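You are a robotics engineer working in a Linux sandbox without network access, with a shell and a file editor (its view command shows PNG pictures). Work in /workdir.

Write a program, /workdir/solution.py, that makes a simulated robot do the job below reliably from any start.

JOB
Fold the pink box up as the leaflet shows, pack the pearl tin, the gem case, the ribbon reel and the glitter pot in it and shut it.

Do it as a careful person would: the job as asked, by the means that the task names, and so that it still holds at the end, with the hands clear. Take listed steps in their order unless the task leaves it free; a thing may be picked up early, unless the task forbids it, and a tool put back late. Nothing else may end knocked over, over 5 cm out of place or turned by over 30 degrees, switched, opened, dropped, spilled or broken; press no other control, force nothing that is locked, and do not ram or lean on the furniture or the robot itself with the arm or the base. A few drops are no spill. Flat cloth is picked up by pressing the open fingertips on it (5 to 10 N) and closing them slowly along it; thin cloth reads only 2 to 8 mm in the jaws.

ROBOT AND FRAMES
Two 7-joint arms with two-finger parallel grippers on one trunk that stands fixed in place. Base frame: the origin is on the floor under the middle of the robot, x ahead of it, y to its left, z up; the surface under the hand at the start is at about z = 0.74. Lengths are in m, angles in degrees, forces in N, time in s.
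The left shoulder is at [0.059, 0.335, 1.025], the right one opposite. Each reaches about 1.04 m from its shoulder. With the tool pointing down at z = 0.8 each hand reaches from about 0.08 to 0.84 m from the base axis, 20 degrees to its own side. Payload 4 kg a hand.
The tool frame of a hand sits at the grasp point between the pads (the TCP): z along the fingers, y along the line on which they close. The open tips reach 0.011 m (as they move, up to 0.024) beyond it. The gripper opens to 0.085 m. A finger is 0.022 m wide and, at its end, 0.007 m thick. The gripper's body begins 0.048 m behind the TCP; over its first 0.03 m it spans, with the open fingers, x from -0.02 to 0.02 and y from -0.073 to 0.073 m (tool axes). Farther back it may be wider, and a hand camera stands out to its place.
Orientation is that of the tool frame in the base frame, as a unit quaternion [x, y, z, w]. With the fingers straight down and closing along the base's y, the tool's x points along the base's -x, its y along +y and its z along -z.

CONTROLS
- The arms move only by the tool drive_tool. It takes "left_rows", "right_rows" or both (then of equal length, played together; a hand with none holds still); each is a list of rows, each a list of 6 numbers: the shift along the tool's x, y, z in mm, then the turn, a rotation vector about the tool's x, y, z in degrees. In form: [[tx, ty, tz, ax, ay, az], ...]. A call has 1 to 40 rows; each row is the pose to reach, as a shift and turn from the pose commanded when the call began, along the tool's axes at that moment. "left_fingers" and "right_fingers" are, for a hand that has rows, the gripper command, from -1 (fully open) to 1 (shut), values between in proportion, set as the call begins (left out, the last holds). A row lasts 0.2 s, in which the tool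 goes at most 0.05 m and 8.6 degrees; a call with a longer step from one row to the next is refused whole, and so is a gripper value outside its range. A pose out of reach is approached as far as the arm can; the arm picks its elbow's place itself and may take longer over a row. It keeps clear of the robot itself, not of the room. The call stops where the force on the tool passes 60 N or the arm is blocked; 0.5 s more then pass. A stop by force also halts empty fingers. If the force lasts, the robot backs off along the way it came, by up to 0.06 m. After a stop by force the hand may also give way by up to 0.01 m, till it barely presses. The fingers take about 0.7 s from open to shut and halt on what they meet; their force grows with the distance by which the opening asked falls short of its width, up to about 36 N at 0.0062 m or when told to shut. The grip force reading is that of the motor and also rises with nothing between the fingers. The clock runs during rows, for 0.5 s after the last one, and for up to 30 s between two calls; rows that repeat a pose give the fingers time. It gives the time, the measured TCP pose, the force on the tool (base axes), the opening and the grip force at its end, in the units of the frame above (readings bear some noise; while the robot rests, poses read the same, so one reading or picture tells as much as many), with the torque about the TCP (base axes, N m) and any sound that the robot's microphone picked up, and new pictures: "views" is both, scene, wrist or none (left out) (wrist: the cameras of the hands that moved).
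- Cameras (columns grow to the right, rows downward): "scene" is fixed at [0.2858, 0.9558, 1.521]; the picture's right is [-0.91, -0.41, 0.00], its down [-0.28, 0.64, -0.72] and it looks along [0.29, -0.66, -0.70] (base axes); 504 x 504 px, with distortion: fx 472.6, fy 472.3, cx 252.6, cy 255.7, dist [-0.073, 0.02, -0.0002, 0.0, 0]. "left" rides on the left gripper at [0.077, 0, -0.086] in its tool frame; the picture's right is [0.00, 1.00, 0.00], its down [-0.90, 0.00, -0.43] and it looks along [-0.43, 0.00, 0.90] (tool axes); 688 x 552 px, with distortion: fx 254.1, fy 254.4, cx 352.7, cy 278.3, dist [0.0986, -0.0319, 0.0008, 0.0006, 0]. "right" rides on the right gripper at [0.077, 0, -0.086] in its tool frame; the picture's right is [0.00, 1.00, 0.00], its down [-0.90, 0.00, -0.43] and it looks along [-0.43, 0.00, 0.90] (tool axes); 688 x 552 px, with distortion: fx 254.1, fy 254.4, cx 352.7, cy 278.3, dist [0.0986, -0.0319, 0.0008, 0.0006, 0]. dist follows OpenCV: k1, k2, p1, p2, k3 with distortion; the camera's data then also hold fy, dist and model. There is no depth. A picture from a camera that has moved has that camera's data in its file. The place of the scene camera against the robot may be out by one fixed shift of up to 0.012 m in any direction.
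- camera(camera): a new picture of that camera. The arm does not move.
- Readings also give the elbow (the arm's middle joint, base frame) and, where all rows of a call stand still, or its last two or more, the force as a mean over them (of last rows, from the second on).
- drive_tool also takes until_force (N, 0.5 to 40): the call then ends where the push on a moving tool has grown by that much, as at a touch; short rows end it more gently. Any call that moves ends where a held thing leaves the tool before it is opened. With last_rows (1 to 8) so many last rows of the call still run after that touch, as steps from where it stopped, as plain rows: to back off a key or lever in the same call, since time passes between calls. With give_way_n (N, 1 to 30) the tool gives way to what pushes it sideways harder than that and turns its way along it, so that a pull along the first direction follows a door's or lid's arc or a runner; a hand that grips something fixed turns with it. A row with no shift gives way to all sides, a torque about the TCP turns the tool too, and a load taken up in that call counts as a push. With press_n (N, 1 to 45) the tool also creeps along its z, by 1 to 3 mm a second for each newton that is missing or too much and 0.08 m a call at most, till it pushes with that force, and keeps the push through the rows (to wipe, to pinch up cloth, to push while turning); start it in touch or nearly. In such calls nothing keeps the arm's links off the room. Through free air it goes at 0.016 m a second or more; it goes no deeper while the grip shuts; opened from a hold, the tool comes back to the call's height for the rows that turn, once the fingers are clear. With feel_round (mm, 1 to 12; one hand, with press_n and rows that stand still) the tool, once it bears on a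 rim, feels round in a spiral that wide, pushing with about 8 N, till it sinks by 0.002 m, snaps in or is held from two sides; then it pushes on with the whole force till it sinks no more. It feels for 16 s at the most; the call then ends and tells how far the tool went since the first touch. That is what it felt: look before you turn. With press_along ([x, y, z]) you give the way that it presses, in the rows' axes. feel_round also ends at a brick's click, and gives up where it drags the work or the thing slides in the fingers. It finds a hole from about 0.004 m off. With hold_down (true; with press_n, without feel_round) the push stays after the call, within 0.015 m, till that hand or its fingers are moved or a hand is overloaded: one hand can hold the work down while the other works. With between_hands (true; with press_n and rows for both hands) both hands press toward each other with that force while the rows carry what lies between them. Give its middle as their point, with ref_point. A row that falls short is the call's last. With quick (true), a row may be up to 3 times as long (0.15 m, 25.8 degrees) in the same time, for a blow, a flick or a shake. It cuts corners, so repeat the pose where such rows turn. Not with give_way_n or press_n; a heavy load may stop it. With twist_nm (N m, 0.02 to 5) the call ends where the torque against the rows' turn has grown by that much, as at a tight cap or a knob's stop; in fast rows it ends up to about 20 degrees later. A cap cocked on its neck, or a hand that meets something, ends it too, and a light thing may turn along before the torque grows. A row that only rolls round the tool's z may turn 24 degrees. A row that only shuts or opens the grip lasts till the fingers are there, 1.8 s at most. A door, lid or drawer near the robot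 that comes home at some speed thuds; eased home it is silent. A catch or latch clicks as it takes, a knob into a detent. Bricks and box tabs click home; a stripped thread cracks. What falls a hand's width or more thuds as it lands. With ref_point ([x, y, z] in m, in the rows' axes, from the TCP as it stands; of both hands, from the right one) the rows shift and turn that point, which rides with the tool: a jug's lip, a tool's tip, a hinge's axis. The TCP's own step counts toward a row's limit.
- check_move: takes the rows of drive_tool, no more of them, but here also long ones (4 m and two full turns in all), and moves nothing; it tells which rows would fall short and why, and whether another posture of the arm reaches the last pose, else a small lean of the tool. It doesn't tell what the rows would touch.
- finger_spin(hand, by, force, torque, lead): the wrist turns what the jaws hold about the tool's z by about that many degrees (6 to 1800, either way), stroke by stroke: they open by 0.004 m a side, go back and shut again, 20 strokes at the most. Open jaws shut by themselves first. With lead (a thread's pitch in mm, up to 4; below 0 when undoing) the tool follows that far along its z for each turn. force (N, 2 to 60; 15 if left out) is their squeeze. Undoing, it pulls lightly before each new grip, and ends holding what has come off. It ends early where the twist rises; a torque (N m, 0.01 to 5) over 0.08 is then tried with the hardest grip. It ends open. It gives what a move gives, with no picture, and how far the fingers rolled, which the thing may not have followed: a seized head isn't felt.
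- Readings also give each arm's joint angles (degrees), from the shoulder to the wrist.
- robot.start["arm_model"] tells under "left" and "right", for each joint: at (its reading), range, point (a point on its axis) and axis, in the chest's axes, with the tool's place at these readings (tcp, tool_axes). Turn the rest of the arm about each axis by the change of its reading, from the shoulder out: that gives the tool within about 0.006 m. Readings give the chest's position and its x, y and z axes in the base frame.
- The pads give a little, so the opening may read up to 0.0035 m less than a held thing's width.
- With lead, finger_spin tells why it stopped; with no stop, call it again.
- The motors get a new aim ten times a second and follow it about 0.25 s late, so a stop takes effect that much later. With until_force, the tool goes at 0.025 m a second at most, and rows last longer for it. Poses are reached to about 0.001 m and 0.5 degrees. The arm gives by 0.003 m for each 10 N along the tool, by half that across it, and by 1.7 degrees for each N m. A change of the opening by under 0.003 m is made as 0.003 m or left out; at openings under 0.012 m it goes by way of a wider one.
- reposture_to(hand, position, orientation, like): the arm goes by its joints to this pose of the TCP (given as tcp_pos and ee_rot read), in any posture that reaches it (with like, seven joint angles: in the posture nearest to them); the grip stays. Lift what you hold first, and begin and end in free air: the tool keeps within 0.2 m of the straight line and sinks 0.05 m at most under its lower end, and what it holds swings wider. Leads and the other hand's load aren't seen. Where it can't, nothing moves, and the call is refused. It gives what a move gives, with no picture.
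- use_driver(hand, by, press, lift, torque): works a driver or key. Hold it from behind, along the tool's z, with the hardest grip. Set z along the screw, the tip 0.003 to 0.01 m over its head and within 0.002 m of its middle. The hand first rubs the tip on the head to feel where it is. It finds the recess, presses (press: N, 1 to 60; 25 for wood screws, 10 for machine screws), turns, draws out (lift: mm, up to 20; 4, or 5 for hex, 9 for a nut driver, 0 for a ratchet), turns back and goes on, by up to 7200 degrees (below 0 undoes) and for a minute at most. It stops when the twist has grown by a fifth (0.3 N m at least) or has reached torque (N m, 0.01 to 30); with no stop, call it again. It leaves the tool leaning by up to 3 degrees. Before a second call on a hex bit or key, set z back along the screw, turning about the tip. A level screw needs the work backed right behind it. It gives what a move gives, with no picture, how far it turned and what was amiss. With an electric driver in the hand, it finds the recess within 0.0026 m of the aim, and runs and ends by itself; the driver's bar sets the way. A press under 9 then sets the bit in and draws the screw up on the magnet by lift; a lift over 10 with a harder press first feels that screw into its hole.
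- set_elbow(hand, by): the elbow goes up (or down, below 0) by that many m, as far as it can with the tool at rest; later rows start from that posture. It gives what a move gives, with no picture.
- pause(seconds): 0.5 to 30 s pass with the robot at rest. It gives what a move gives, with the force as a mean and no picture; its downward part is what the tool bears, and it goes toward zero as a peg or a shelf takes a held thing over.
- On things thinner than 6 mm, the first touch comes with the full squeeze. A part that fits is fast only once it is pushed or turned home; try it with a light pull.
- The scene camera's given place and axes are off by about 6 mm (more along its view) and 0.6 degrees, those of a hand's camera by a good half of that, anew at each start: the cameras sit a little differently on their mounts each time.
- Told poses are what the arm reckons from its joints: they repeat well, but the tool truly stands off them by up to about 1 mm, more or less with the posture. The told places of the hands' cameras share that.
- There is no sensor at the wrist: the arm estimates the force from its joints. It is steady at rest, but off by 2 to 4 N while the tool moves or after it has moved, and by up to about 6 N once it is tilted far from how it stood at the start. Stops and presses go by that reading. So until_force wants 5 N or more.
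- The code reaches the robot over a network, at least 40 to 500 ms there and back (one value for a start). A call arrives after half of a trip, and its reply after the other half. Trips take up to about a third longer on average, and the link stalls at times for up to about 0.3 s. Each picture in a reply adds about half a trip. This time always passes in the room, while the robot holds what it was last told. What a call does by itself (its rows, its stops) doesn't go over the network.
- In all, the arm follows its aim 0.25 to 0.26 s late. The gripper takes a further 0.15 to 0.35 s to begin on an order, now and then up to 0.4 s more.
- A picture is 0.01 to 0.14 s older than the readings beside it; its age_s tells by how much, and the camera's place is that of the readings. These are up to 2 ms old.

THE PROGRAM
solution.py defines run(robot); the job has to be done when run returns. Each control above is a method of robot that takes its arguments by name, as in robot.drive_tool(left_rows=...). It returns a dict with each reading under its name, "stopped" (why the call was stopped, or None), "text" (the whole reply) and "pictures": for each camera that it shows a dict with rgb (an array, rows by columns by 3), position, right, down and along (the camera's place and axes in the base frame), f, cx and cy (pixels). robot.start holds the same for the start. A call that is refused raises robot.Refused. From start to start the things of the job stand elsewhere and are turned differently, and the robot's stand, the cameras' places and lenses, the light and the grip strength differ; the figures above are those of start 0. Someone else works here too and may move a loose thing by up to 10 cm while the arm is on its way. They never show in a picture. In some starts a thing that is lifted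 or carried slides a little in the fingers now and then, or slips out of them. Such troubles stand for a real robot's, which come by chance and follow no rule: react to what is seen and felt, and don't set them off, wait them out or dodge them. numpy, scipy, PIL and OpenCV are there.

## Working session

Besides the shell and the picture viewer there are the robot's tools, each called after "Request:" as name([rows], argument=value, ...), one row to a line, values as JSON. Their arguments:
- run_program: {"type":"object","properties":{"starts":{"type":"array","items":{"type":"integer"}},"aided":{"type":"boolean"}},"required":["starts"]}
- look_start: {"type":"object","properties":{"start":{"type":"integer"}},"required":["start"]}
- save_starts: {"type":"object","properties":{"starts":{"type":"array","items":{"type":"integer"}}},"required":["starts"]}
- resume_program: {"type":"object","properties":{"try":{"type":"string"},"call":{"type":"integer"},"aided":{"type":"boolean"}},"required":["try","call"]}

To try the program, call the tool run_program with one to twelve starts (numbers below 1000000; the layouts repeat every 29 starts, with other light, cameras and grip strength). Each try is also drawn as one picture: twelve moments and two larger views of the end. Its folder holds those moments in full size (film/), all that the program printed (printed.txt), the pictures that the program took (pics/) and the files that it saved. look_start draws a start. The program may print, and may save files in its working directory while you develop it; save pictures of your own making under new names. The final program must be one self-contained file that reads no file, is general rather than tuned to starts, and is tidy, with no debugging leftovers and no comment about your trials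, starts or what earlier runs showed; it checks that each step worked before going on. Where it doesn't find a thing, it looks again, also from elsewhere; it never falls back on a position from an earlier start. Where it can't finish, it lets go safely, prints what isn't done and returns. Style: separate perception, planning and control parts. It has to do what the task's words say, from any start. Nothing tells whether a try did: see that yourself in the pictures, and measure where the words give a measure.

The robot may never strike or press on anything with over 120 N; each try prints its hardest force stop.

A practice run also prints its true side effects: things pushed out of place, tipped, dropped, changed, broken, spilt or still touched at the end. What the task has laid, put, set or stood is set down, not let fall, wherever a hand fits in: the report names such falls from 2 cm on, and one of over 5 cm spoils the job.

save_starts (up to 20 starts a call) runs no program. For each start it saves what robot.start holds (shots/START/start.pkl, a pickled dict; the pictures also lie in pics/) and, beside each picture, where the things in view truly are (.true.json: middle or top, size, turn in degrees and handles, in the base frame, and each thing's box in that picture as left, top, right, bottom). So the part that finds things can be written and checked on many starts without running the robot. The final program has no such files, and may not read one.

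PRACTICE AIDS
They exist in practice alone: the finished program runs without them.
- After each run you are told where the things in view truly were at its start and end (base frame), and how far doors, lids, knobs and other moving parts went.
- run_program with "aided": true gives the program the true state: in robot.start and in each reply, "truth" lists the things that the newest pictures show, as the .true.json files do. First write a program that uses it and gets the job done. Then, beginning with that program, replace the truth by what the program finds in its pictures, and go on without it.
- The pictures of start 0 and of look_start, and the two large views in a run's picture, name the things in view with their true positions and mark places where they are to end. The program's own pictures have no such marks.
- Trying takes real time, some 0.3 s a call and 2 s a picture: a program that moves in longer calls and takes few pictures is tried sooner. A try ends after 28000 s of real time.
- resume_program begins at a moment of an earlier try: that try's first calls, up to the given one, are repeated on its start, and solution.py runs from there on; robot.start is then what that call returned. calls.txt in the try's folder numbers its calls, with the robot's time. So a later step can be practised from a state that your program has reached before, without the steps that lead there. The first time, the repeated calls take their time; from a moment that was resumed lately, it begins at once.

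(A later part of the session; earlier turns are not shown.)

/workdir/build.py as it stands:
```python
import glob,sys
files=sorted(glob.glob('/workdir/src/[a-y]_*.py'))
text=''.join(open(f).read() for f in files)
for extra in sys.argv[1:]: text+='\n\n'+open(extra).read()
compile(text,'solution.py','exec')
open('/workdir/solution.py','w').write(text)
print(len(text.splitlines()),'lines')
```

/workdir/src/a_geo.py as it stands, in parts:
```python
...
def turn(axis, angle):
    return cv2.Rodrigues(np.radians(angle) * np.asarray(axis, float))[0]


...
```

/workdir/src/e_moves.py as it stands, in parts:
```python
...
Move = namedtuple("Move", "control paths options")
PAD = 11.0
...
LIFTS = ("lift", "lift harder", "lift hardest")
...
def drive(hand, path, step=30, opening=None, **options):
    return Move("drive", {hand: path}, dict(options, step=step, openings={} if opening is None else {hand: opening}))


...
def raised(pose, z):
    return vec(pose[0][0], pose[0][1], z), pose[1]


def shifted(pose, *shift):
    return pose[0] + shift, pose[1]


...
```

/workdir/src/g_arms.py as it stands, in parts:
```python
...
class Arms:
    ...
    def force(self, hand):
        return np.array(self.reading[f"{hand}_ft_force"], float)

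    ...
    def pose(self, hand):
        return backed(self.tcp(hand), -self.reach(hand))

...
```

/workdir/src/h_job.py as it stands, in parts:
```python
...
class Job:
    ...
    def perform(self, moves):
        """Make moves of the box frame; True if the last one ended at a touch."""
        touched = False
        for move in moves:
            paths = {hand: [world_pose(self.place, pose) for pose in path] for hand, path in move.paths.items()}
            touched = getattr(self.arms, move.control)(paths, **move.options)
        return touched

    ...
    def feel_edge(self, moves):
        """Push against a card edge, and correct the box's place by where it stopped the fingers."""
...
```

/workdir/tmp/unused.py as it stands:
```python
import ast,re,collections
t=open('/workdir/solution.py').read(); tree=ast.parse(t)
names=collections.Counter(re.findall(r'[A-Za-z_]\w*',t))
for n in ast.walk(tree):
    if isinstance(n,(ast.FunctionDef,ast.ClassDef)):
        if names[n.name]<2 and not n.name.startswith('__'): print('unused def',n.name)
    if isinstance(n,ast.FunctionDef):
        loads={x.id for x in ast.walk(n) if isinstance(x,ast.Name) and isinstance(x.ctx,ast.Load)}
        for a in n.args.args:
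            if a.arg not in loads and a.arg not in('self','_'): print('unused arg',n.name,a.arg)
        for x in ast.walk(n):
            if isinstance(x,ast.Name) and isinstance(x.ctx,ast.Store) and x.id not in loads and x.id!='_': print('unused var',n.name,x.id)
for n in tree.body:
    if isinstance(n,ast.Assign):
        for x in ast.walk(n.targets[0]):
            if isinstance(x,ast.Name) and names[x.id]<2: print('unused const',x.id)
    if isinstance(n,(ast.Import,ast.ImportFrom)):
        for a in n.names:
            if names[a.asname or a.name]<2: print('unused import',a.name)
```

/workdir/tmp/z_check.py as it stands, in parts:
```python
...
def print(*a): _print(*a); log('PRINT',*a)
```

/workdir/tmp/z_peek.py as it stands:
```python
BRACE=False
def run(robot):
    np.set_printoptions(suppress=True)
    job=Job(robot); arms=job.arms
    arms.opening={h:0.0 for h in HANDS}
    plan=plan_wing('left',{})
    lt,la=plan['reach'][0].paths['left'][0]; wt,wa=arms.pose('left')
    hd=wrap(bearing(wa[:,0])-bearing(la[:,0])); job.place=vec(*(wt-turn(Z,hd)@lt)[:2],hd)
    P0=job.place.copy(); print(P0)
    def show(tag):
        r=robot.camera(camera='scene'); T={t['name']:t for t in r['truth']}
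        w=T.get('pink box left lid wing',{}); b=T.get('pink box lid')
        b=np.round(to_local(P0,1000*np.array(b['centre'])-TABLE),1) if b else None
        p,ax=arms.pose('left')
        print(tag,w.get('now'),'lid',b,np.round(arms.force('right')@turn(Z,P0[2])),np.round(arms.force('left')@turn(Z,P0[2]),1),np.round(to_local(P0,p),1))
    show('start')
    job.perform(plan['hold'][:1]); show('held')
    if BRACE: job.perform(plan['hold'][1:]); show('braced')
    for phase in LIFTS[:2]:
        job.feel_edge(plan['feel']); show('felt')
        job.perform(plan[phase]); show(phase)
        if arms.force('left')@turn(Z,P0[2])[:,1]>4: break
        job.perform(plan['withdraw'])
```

```bash
cd /workdir && python3 - <<'E'
s=open('tmp/z_peek.py').read()
i=s.index("    for phase in LIFTS[:2]:")
s=s[:i].replace('BRACE=False','BRACE=True')+'''    job.feel_edge(plan['feel']); show('felt')
    path=plan['lift'][0].paths['left']
    for i in range(1,12):
        job.perform([drive('left',[path[i]],5)]); show((i,np.round(path[i][0][1:],1).tolist()))
        print('   tilt',np.round(Rotation.from_matrix(turn(Z,-P0[2])@arms.pose('left')[1]@path[i][1].T).as_rotvec(degrees=True),1))
'''
open('tmp/z_peek.py','w').write(s)
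E
python3 build.py tmp/z_peek.py; grep -n "wing" src/a_geo.py
```

```text
1786 lines
152:    wing = [(126, 82), (245.5, 82), (231, 122), (170, 122), (150, 112), (139, 104), (132, 97), (127.5, 89)]
158:        panels[f"{name} wing"] = Panel("lid", s * 82 * Y, s * X, flip * wing)
```

Request:
resume_program(try="092_start313", call=235, aided=true)

```text
start 313: the program ran to its end; ended at 549 s after 31 calls; force stops 0; side effects: kit box lid is still touched; picture: runs/095_start313/film.png
truly, at the start (base frame, m): pink box middle [0.5, 0.104, 0.741], turned -110.0 degrees; pearl tin middle [0.37, -0.178, 0.754], turned 31.0 degrees; pink box inside top [0.502, 0.103, 0.743], turned -110.0 degrees; gem case middle [0.442, -0.136, 0.754], turned 31.0 degrees; ribbon reel middle [0.413, -0.251, 0.754], turned 31.0 degrees; glitter pot middle [0.485, -0.208, 0.754], turned 31.0 degrees; pink box left side middle [0.537, 0.208, 0.741], turned to 0.0 degrees (shut 90.0, open 0.0); pink box left front ear middle [0.446, 0.241, 0.741], turned to -0.0 degrees (shut 90.0, open 0.0); pink box front wall middle [0.41, 0.136, 0.741], turned to -0.0 degrees (shut 90.0, open 0.0); pink box left back ear middle [0.627, 0.176, 0.741], turned to 0.0 degrees (shut 90.0, open 0.0); pink box back wall middle [0.591, 0.072, 0.741], turned to -0.0 degrees (shut 90.0, open 0.0); pink box wall top middle [0.384, 0.145, 0.741], turned to -0.0 degrees (shut 90.0, open 0.0); pink box inner wall middle [0.359, 0.154, 0.741], turned to 0.0 degrees (shut 90.0, open 0.0); pink box right side middle [0.463, 0.0, 0.741], turned to 0.0 degrees (shut 90.0, open 0.0); pink box left lid wing middle [0.712, 0.135, 0.741], turned to 0.0 degrees (shut 90.0, open 0.0); pink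 box right front ear middle [0.372, 0.033, 0.741], turned to -0.0 degrees (shut 90.0, open 0.0)
truly, at the end (base frame, m): pink box middle [0.48, 0.12, 0.792], turned -90.0 degrees; pearl tin middle [0.37, -0.178, 0.754], turned 31.0 degrees; pink box inside top [0.482, 0.12, 0.792], turned -90.0 degrees; gem case middle [0.442, -0.136, 0.754], turned 31.0 degrees; ribbon reel middle [0.413, -0.251, 0.754], turned 31.0 degrees; glitter pot middle [0.485, -0.208, 0.754], turned 31.0 degrees; pink box lid middle [0.646, 0.119, 0.741], turned to 0.1 degrees (shut 90.0, open 0.0); pink box left lid wing middle [0.649, 0.219, 0.741], turned to 0.1 degrees (shut 90.0, open 0.0); pink box right lid wing middle [0.648, 0.019, 0.741], turned to 0.4 degrees (shut 90.0, open 0.0); pink box lid flap middle [0.732, 0.119, 0.741], turned to 0.2 degrees (shut 90.0, open 0.0); pink box back wall middle [0.555, 0.12, 0.741], turned to 44.5 degrees (shut 90.0, open 0.0); pink box right back ear middle [0.542, 0.06, 0.765], turned to 101.4 degrees (shut 90.0, open 0.0); pink box left back ear middle [0.543, 0.18, 0.764], turned to 99.5 degrees (shut 90.0, open 0.0); pink box left side middle [0.498, 0.207, 0.809], turned to 89.4 degrees (shut 90.0, open 0.0); pink box right side middle [0.497, 0.033, 0.809], turned to 89.6 degrees (shut 90.0, open 0.0); pink box wall top middle [0.466, 0.12, 0.874], turned to 82.4 degrees (shut 90.0, open 0.0)
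truly, parts that move: pink box left side turns from 90 (shut) to 0 (open) degrees: 0 at the start, 0 to 89.5 on the way, 89.4 at the end; pink box left front ear turns from 90 (shut) to 0 (open) degrees: -0 at the start, -0 to -0 on the way, -0 at the end; pink box front wall turns from 90 (shut) to 0 (open) degrees: -0 at the start, -0 to -0 on the way, -0 at the end; pink box left back ear turns from 90 (shut) to 0 (open) degrees: 0 at the start, 0 to 99.5 on the way, 99.5 at the end; pink box back wall turns from 90 (shut) to 0 (open) degrees: -0 at the start, -0 to 44.6 on the way, 44.5 at the end; pink box wall top turns from 90 (shut) to 0 (open) degrees: -0 at the start, -0 to 82.4 on the way, 82.4 at the end; pink box inner wall turns from 90 (shut) to 0 (open) degrees: 0 at the start, 0 to 0 on the way, 0 at the end; pink box right side turns from 90 (shut) to 0 (open) degrees: 0 at the start, 0 to 89.6 on the way, 89.6 at the end
[458.9462694  120.28753143  -0.40520649]
start 0.1 lid [186.1   0.    2. ] [2. 1. 1.] [-0.6 -0.5 -0.8] [200.  145.  100.2]
held 0.1 lid [187.1   0.    1. ] [-9. -6. 26.] [-0.9 -0.1 -0.3] [199.2 144.9  99.7]
braced 0.1 lid [187.1   0.    1. ] [ -8. -10.  40.] [-0.8 -0.1 -0.3] [199.  144.8  99.8]
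felt 0.0 lid [187.1   0.    1. ] [ -8. -10.  40.] [-3.2 10.5  4.8] [200.9 133.4   0.5]
(1, [119.0, -1.5]) 0.0 lid [187.1   0.    1. ] [ -8. -10.  39.] [-3.9 15.9  5.8] [200.8 133.3   0.6]
   tilt [1.  0.  0.6]
(2, [119.1, -0.2]) 0.1 lid [187.1   0.    1. ] [ -8. -10.  40.] [-3.1 15.6  4. ] [200.8 133.3   0.6]
   tilt [1.  0.  0.6]
(3, [119.2, 1.0]) 0.1 lid [187.1   0.    1. ] [ -8. -10.  40.] [-2.5 15.4  2.6] [200.8 133.2   0.6]
   tilt [1.  0.  0.6]
(4, [119.2, 2.3]) 0.3 lid [187.1   0.    1. ] [ -8. -10.  40.] [-1.3 15.3 -0.4] [200.8 133.3   0.7]
   tilt [1.1 0.  0.6]
(5, [119.1, 3.5]) 1.8 lid [187.1   0.    1. ] [ -8. -10.  40.] [-1.7 15.3 -1. ] [200.9 133.4   1.8]
   tilt [1.1 0.  0.6]
(6, [119.1, 4.8]) 3.1 lid [187.1   0.    1. ] [ -8. -10.  40.] [-1.4 15.2 -0.6] [200.6 133.3   2.7]
   tilt [1.1 0.  0.6]
(7, [118.8, 6.6]) 5.9 lid [187.1   0.    1. ] [ -8. -10.  40.] [-0.7 14.2 -1.1] [200.6 132.9   4.7]
   tilt [1.1 0.  0.6]
(8, [118.7, 8.4]) 8.6 lid [187.1   0.    1. ] [ -8. -10.  40.] [-0.4 14.1 -2. ] [200.7 132.6   6.3]
   tilt [1.1 0.  0.6]
(9, [119.0, 10.8]) 11.2 lid [187.1   0.    1. ] [ -8. -10.  40.] [-0.  15.4 -1.8] [200.7 132.4   8.3]
   tilt [1.1 0.  0.6]
(10, [119.1, 13.7]) 0.1 lid [187.1   0.    1. ] [-7. -9. 39.] [-1.1 -1.4 -1.3] [198.9 118.2  12.4]
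   tilt [-0.3  0.2 -0.2]
(11, [118.8, 16.5]) 0.1 lid [187.1   0.    1. ] [ -8. -10.  40.] [-0.4  1.7 -0.6] [199.5 119.4  16. ]
   tilt [-0.2 -0.   0. ]
```

```bash
cd /workdir && python3 - <<'E'
s=open('tmp/z_peek.py').read()
i=s.index("    job.feel_edge(plan['feel']); show('felt')")
s=s[:i]+'''    for phase,dip in (('lift',-6),('lift harder',-6),('lift',-9),('lift hardest',-9)):
        job.feel_edge(plan['feel'])
        path=plan[phase][0].paths['left']; felt=plan['feel'][-1].paths['left'][-1]
        job.perform([drive('left',[shifted(raised(felt,dip),0,5,0)]*2+[raised(path[0],dip)]*2,5)]); show('dipped')
        job.perform(plan[phase]); show((phase,dip))
        if arms.force('left')@turn(Z,P0[2])[:,1]>4: break
        job.perform(plan['withdraw'])
'''
open('tmp/z_peek.py','w').write(s)
E
python3 build.py tmp/z_peek.py
```

```text
1788 lines
```

Request:
resume_program(try="092_start313", call=235, aided=true)

```text
start 313: the program ran to its end; ended at 574 s after 33 calls; force stops 0; side effects: kit box lid is still touched; kit box left dust is still touched; picture: runs/096_start313/film.png
truly, at the start (base frame, m): pink box middle [0.5, 0.104, 0.741], turned -110.0 degrees; pearl tin middle [0.37, -0.178, 0.754], turned 31.0 degrees; pink box inside top [0.502, 0.103, 0.743], turned -110.0 degrees; gem case middle [0.442, -0.136, 0.754], turned 31.0 degrees; ribbon reel middle [0.413, -0.251, 0.754], turned 31.0 degrees; glitter pot middle [0.485, -0.208, 0.754], turned 31.0 degrees; pink box left side middle [0.537, 0.208, 0.741], turned to 0.0 degrees (shut 90.0, open 0.0); pink box left front ear middle [0.446, 0.241, 0.741], turned to -0.0 degrees (shut 90.0, open 0.0); pink box front wall middle [0.41, 0.136, 0.741], turned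 to -0.0 degrees (shut 90.0, open 0.0); pink box left back ear middle [0.627, 0.176, 0.741], turned to 0.0 degrees (shut 90.0, open 0.0); pink box back wall middle [0.591, 0.072, 0.741], turned to -0.0 degrees (shut 90.0, open 0.0); pink box wall top middle [0.384, 0.145, 0.741], turned to -0.0 degrees (shut 90.0, open 0.0); pink box inner wall middle [0.359, 0.154, 0.741], turned to 0.0 degrees (shut 90.0, open 0.0); pink box right side middle [0.463, 0.0, 0.741], turned to 0.0 degrees (shut 90.0, open 0.0); pink box left lid wing middle [0.712, 0.135, 0.741], turned to 0.0 degrees (shut 90.0, open 0.0); pink box right front ear middle [0.372, 0.033, 0.741], turned to -0.0 degrees (shut 90.0, open 0.0)
truly, at the end (base frame, m): pink box middle [0.48, 0.12, 0.792], turned -90.0 degrees; pearl tin middle [0.37, -0.178, 0.754], turned 31.0 degrees; pink box inside top [0.482, 0.12, 0.792], turned -90.0 degrees; gem case middle [0.442, -0.136, 0.754], turned 31.0 degrees; ribbon reel middle [0.413, -0.251, 0.754], turned 31.0 degrees; glitter pot middle [0.485, -0.208, 0.754], turned 31.0 degrees; pink box lid middle [0.646, 0.119, 0.741], turned to 0.1 degrees (shut 90.0, open 0.0); pink box left lid wing middle [0.649, 0.217, 0.75], turned to 29.8 degrees (shut 90.0, open 0.0); pink box right lid wing middle [0.648, 0.019, 0.742], turned to 0.4 degrees (shut 90.0, open 0.0); pink box lid flap middle [0.731, 0.118, 0.741], turned to 0.3 degrees (shut 90.0, open 0.0); pink box back wall middle [0.555, 0.119, 0.741], turned to 44.5 degrees (shut 90.0, open 0.0); pink box right back ear middle [0.541, 0.059, 0.765], turned to 101.4 degrees (shut 90.0, open 0.0); pink box left back ear middle [0.543, 0.18, 0.764], turned to 99.5 degrees (shut 90.0, open 0.0); pink box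 left side middle [0.497, 0.206, 0.809], turned to 89.4 degrees (shut 90.0, open 0.0); pink box right side middle [0.496, 0.033, 0.809], turned to 89.5 degrees (shut 90.0, open 0.0); pink box wall top middle [0.465, 0.12, 0.874], turned to 82.3 degrees (shut 90.0, open 0.0)
truly, parts that move: pink box left side turns from 90 (shut) to 0 (open) degrees: 0 at the start, 0 to 89.5 on the way, 89.4 at the end; pink box left front ear turns from 90 (shut) to 0 (open) degrees: -0 at the start, -0 to -0 on the way, -0 at the end; pink box front wall turns from 90 (shut) to 0 (open) degrees: -0 at the start, -0 to -0 on the way, -0 at the end; pink box left back ear turns from 90 (shut) to 0 (open) degrees: 0 at the start, 0 to 99.5 on the way, 99.5 at the end; pink box back wall turns from 90 (shut) to 0 (open) degrees: -0 at the start, -0 to 44.6 on the way, 44.5 at the end; pink box wall top turns from 90 (shut) to 0 (open) degrees: -0 at the start, -0 to 82.4 on the way, 82.3 at the end; pink box inner wall turns from 90 (shut) to 0 (open) degrees: 0 at the start, 0 to 0 on the way, 0 at the end; pink box right side turns from 90 (shut) to 0 (open) degrees: 0 at the start, 0 to 89.6 on the way, 89.5 at the end
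[458.9462694  120.28753143  -0.40520649]
start 0.1 lid [186.1   0.    2. ] [2. 1. 1.] [-0.6 -0.5 -0.8] [200.  145.  100.2]
held 0.1 lid [186.1   0.    1. ] [-9. -6. 26.] [-0.9  0.1 -0.6] [199.2 144.9  99.7]
braced 0.1 lid [186.1   0.    1. ] [ -8. -10.  39.] [-0.8 -0.  -0.6] [199.  144.8  99.9]
dipped 0.0 lid [186.1   0.    1. ] [ -7. -10.  39.] [-7.1 15.6 11.5] [201.1 132.8   0.5]
('lift', -6) 0.1 lid [186.1   0.    1. ] [-7. -9. 39.] [-0.3  0.4 -0.7] [200.  117.5  21.3]
dipped 0.0 lid [186.1   0.    1. ] [-6. -9. 39.] [-4.1 19.5 11.5] [201.4 132.9   0.6]
('lift harder', -6) 0.1 lid [186.1   0.    1. ] [ -7. -10.  39.] [-1.2 -0.  -0.8] [199.6 117.4  20.8]
dipped 0.0 lid [186.1   0.    1. ] [-6. -9. 38.] [-8.  15.5 17.5] [201.5 132.8   0.4]
('lift', -9) 0.6 lid [186.1   0.    1. ] [-7. -9. 39.] [-0.5 -0.2 -0.6] [200.2 117.5  20.9]
dipped 0.4 lid [186.1   0.    1. ] [-6. -9. 38.] [-6.7 21.2 16.5] [201.2 133.    0.7]
('lift hardest', -9) 29.7 lid [187.1   0.    1. ] [-6. -9. 39.] [ 0.5 10.8 -0.3] [201.4 128.2  20.1]
```

```bash
cd /workdir && python3 - <<'E'
s=open('tmp/z_peek.py').read()
i=s.index("    for phase,dip in")
s=s[:i]+'''    def varied(moves,R,d=(0,0,0)):
        out=[]
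        for m in moves:
            path=[(p-PAD*Y+R@(PAD*Y)+d,R@a) for p,a in m.paths['left']]
            out.append(Move(m.control,{'left':path},m.options))
        return out
    for tag,R,d in VARIANTS:
        job.perform(varied(plan['feel'],R,d))
        job.perform(varied(plan['lift'],R,d)); show(tag)
        if arms.force('left')@turn(Z,P0[2])[:,1]>4: break
        job.perform(plan['withdraw'])
VARIANTS=[('trail4',turn(X,4),(0,0,0)),('lead3',turn(X,-3),(0,0,0)),('roll5',turn(Y,5),(0,0,0)),('yaw8',turn(Z,8),(0,0,0)),('roll-5',turn(Y,-5),(0,0,0)),('sq25',turn(Z,0),(0,-11,0))]
'''
open('tmp/z_peek.py','w').write(s)
E
python3 build.py tmp/z_peek.py
```

```text
1793 lines
```

Request:
resume_program(try="092_start313", call=235, aided=true)

```text
start 313: the program ran to its end; ended at 556 s after 20 calls; force stops 0; side effects: kit box lid is still touched; kit box left dust is still touched; picture: runs/097_start313/film.png
truly, at the start (base frame, m): pink box middle [0.5, 0.104, 0.741], turned -110.0 degrees; pearl tin middle [0.37, -0.178, 0.754], turned 31.0 degrees; pink box inside top [0.502, 0.103, 0.743], turned -110.0 degrees; gem case middle [0.442, -0.136, 0.754], turned 31.0 degrees; ribbon reel middle [0.413, -0.251, 0.754], turned 31.0 degrees; glitter pot middle [0.485, -0.208, 0.754], turned 31.0 degrees; pink box left side middle [0.537, 0.208, 0.741], turned to 0.0 degrees (shut 90.0, open 0.0); pink box left front ear middle [0.446, 0.241, 0.741], turned to -0.0 degrees (shut 90.0, open 0.0); pink box front wall middle [0.41, 0.136, 0.741], turned to -0.0 degrees (shut 90.0, open 0.0); pink box left back ear middle [0.627, 0.176, 0.741], turned to 0.0 degrees (shut 90.0, open 0.0); pink box back wall middle [0.591,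 0.072, 0.741], turned to -0.0 degrees (shut 90.0, open 0.0); pink box wall top middle [0.384, 0.145, 0.741], turned to -0.0 degrees (shut 90.0, open 0.0); pink box inner wall middle [0.359, 0.154, 0.741], turned to 0.0 degrees (shut 90.0, open 0.0); pink box right side middle [0.463, 0.0, 0.741], turned to 0.0 degrees (shut 90.0, open 0.0); pink box left lid wing middle [0.712, 0.135, 0.741], turned to 0.0 degrees (shut 90.0, open 0.0); pink box right front ear middle [0.372, 0.033, 0.741], turned to -0.0 degrees (shut 90.0, open 0.0)
truly, at the end (base frame, m): pink box middle [0.48, 0.12, 0.792], turned -90.0 degrees; pearl tin middle [0.37, -0.178, 0.754], turned 31.0 degrees; pink box inside top [0.482, 0.12, 0.792], turned -90.0 degrees; gem case middle [0.442, -0.136, 0.754], turned 31.0 degrees; ribbon reel middle [0.413, -0.251, 0.754], turned 31.0 degrees; glitter pot middle [0.485, -0.208, 0.754], turned 31.0 degrees; pink box lid middle [0.645, 0.119, 0.741], turned to 0.1 degrees (shut 90.0, open 0.0); pink box left lid wing middle [0.649, 0.217, 0.75], turned to 29.9 degrees (shut 90.0, open 0.0); pink box right lid wing middle [0.648, 0.019, 0.741], turned to 0.4 degrees (shut 90.0, open 0.0); pink box lid flap middle [0.731, 0.118, 0.741], turned to 0.2 degrees (shut 90.0, open 0.0); pink box back wall middle [0.555, 0.119, 0.741], turned to 44.5 degrees (shut 90.0, open 0.0); pink box right back ear middle [0.541, 0.059, 0.765], turned to 101.4 degrees (shut 90.0, open 0.0); pink box left back ear middle [0.542, 0.18, 0.764], turned to 99.5 degrees (shut 90.0, open 0.0); pink box left side middle [0.497, 0.207, 0.809], turned to 89.4 degrees (shut 90.0, open 0.0); pink box right side middle [0.496, 0.033, 0.809], turned to 89.6 degrees (shut 90.0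, open 0.0); pink box wall top middle [0.465, 0.12, 0.874], turned to 82.4 degrees (shut 90.0, open 0.0)
truly, parts that move: pink box left side turns from 90 (shut) to 0 (open) degrees: 0 at the start, 0 to 89.5 on the way, 89.4 at the end; pink box left front ear turns from 90 (shut) to 0 (open) degrees: -0 at the start, -0 to -0 on the way, -0 at the end; pink box front wall turns from 90 (shut) to 0 (open) degrees: -0 at the start, -0 to -0 on the way, -0 at the end; pink box left back ear turns from 90 (shut) to 0 (open) degrees: 0 at the start, 0 to 99.5 on the way, 99.5 at the end; pink box back wall turns from 90 (shut) to 0 (open) degrees: -0 at the start, -0 to 44.6 on the way, 44.5 at the end; pink box wall top turns from 90 (shut) to 0 (open) degrees: -0 at the start, -0 to 82.4 on the way, 82.4 at the end; pink box inner wall turns from 90 (shut) to 0 (open) degrees: 0 at the start, 0 to 0 on the way, 0 at the end; pink box right side turns from 90 (shut) to 0 (open) degrees: 0 at the start, 0 to 89.6 on the way, 89.6 at the end
[458.9462694  120.28753143  -0.40520649]
start 0.1 lid [186.1   0.    2. ] [2. 1. 1.] [-0.6 -0.5 -0.8] [200.  145.  100.2]
held 0.1 lid [186.1   0.    1. ] [-9. -6. 26.] [-0.9  0.1 -0.6] [199.2 144.9  99.7]
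braced 0.1 lid [186.1   0.    1. ] [ -8. -10.  39.] [-0.8 -0.  -0.6] [199.  144.8  99.9]
trail4 0.9 lid [186.1   0.    1. ] [ -7. -10.  39.] [-1.4 -0.  -1.1] [199.7 117.9  22. ]
lead3 0.9 lid [186.1   0.    1. ] [-7. -9. 39.] [-1.  -0.2 -1.8] [199.3 117.6  20.8]
roll5 29.8 lid [186.1   0.    1. ] [-7. -9. 39.] [-0.2 10.1 -0.4] [200.8 128.1  20.2]
```

```bash
cd /workdir && sed -i "s/^VARIANTS=.*/VARIANTS=[('roll5',turn(Y,5),(0,0,0)),('yaw8',turn(Z,8),(0,0,0)),('roll-5',turn(Y,-5),(0,0,0)),('sq25',turn(Z,0),(0,-11,0))]/" tmp/z_peek.py && python3 build.py tmp/z_peek.py
```

```text
1793 lines
```

Request:
resume_program(try="092_start313", call=235, aided=true)

```text
start 313: the program ran to its end; ended at 557 s after 20 calls; force stops 0; side effects: kit box lid is still touched; kit box left dust is still touched; picture: runs/098_start313/film.png
truly, at the start (base frame, m): pink box middle [0.5, 0.104, 0.741], turned -110.0 degrees; pearl tin middle [0.37, -0.178, 0.754], turned 31.0 degrees; pink box inside top [0.502, 0.103, 0.743], turned -110.0 degrees; gem case middle [0.442, -0.136, 0.754], turned 31.0 degrees; ribbon reel middle [0.413, -0.251, 0.754], turned 31.0 degrees; glitter pot middle [0.485, -0.208, 0.754], turned 31.0 degrees; pink box left side middle [0.537, 0.208, 0.741], turned to 0.0 degrees (shut 90.0, open 0.0); pink box left front ear middle [0.446, 0.241, 0.741], turned to -0.0 degrees (shut 90.0, open 0.0); pink box front wall middle [0.41, 0.136, 0.741], turned to -0.0 degrees (shut 90.0, open 0.0); pink box left back ear middle [0.627, 0.176, 0.741], turned to 0.0 degrees (shut 90.0, open 0.0); pink box back wall middle [0.591, 0.072, 0.741], turned to -0.0 degrees (shut 90.0, open 0.0); pink box wall top middle [0.384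, 0.145, 0.741], turned to -0.0 degrees (shut 90.0, open 0.0); pink box inner wall middle [0.359, 0.154, 0.741], turned to 0.0 degrees (shut 90.0, open 0.0); pink box right side middle [0.463, 0.0, 0.741], turned to 0.0 degrees (shut 90.0, open 0.0); pink box left lid wing middle [0.712, 0.135, 0.741], turned to 0.0 degrees (shut 90.0, open 0.0); pink box right front ear middle [0.372, 0.033, 0.741], turned to -0.0 degrees (shut 90.0, open 0.0)
truly, at the end (base frame, m): pink box middle [0.48, 0.12, 0.792], turned -90.0 degrees; pearl tin middle [0.37, -0.178, 0.754], turned 31.0 degrees; pink box inside top [0.483, 0.12, 0.792], turned -90.0 degrees; gem case middle [0.442, -0.136, 0.754], turned 31.0 degrees; ribbon reel middle [0.413, -0.251, 0.754], turned 31.0 degrees; glitter pot middle [0.485, -0.208, 0.754], turned 31.0 degrees; pink box lid middle [0.646, 0.119, 0.741], turned to 0.1 degrees (shut 90.0, open 0.0); pink box left lid wing middle [0.65, 0.216, 0.752], turned to 36.1 degrees (shut 90.0, open 0.0); pink box right lid wing middle [0.648, 0.019, 0.741], turned to 0.4 degrees (shut 90.0, open 0.0); pink box lid flap middle [0.732, 0.119, 0.741], turned to 0.3 degrees (shut 90.0, open 0.0); pink box back wall middle [0.555, 0.12, 0.741], turned to 44.5 degrees (shut 90.0, open 0.0); pink box right back ear middle [0.542, 0.06, 0.765], turned to 101.4 degrees (shut 90.0, open 0.0); pink box left back ear middle [0.543, 0.18, 0.764], turned to 99.5 degrees (shut 90.0, open 0.0); pink box left side middle [0.498, 0.207, 0.809], turned to 89.4 degrees (shut 90.0, open 0.0); pink box right side middle [0.497, 0.034, 0.809], turned to 89.6 degrees (shut 90.0, open 0.0); pink box wall top middle [0.466, 0.12, 0.874], turned to 82.4 degrees (shut 90.0, open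 0.0)
truly, parts that move: pink box left side turns from 90 (shut) to 0 (open) degrees: 0 at the start, 0 to 89.5 on the way, 89.4 at the end; pink box left front ear turns from 90 (shut) to 0 (open) degrees: -0 at the start, -0 to -0 on the way, -0 at the end; pink box front wall turns from 90 (shut) to 0 (open) degrees: -0 at the start, -0 to -0 on the way, -0 at the end; pink box left back ear turns from 90 (shut) to 0 (open) degrees: 0 at the start, 0 to 99.5 on the way, 99.5 at the end; pink box back wall turns from 90 (shut) to 0 (open) degrees: -0 at the start, -0 to 44.6 on the way, 44.5 at the end; pink box wall top turns from 90 (shut) to 0 (open) degrees: -0 at the start, -0 to 82.4 on the way, 82.4 at the end; pink box inner wall turns from 90 (shut) to 0 (open) degrees: 0 at the start, 0 to 0 on the way, 0 at the end; pink box right side turns from 90 (shut) to 0 (open) degrees: 0 at the start, 0 to 89.6 on the way, 89.6 at the end
[458.9462694  120.28753143  -0.40520649]
start 0.1 lid [186.1   0.    2. ] [2. 1. 1.] [-0.6 -0.5 -0.8] [200.  145.  100.2]
held 0.1 lid [187.1   0.    1. ] [-9. -6. 26.] [-0.9 -0.1 -0.3] [199.2 144.9  99.7]
braced 0.1 lid [187.1   0.    1. ] [ -8. -10.  40.] [-0.7  0.1 -0.4] [199.  144.7  99.8]
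roll5 0.1 lid [187.1   0.    1. ] [ -8. -10.  39.] [-1.7 -0.4 -0.7] [199.5 117.1  21.8]
yaw8 4.5 lid [187.1   0.    1. ] [ -8. -10.  39.] [-0.4  1.3 -1.4] [198.1 116.3  21.1]
roll-5 36.0 lid [187.1   0.    1. ] [-7. -9. 39.] [0.4 8.6 1.5] [200.8 126.7  21.4]
```

```bash
cd /workdir && python3 build.py && cmp solution.py bak/solution_092.py && cmp solution.py runs/092_start298/solution.py && echo "identical to the validated version"; python3 tmp/unused.py; awk 'length>120' solution.py; grep -nE "open\(|pickle|truth|imwrite|savefig|np\.save|np\.load|TODO|debug|start [0-9]|trial" solution.py; grep -n "print(\|^# ==\|^import\|^from" solution.py; sed -n 1,22p solution.py
```

```text
1761 lines
identical to the validated version
498:                trials = np.clip(angles[name] + np.arange(-span, span + 1, step),
500:                costs = [self.mismatch(place, {**angles, name: a}) + min(abs(a - usual[name]), 20) for a in trials]
501:                angles = {**angles, name: trials[np.argmin(costs)]}
4:from the table top. A "place" is (x, y, heading) on the table. The box frame has its origin under
8:import re
9:from collections import namedtuple
10:from contextlib import suppress
11:from functools import partial
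13:import cv2
14:import numpy as np
15:from scipy import sparse
16:from scipy.optimize import least_squares
17:from scipy.sparse.csgraph import dijkstra
18:from scipy.spatial.transform import Rotation
20:# ==================================================================================== geometry
210:# ================================================================================== perception
699:# ==================================================================================== planning
1245:# ===================================================================================== control
1659:                    print(f"{name}: {trouble}")
1699:                print(f"{step.title}: {trouble}")
1760:        print(f"Giving up: {trouble}. Not done:", ", ".join(step.title for step in steps) if steps else "everything")
"""Fold a pink mailer box from its flat blank, pack four craft supplies into it and shut it.

Lengths are in mm, angles in degrees. The world frame is the robot's base frame with z counted
from the table top. A "place" is (x, y, heading) on the table. The box frame has its origin under
the middle of the box's base, X toward the lid and Y to the left. A hand's "pose" is the point
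between its fingertips with the tool's axes.
"""
import re
from collections import namedtuple
from contextlib import suppress
from functools import partial

import cv2
import numpy as np
from scipy import sparse
from scipy.optimize import least_squares
from scipy.sparse.csgraph import dijkstra
from scipy.spatial.transform import Rotation

# ==================================================================================== geometry

TABLE = np.array([0.0, 0.0, 740.0])
```

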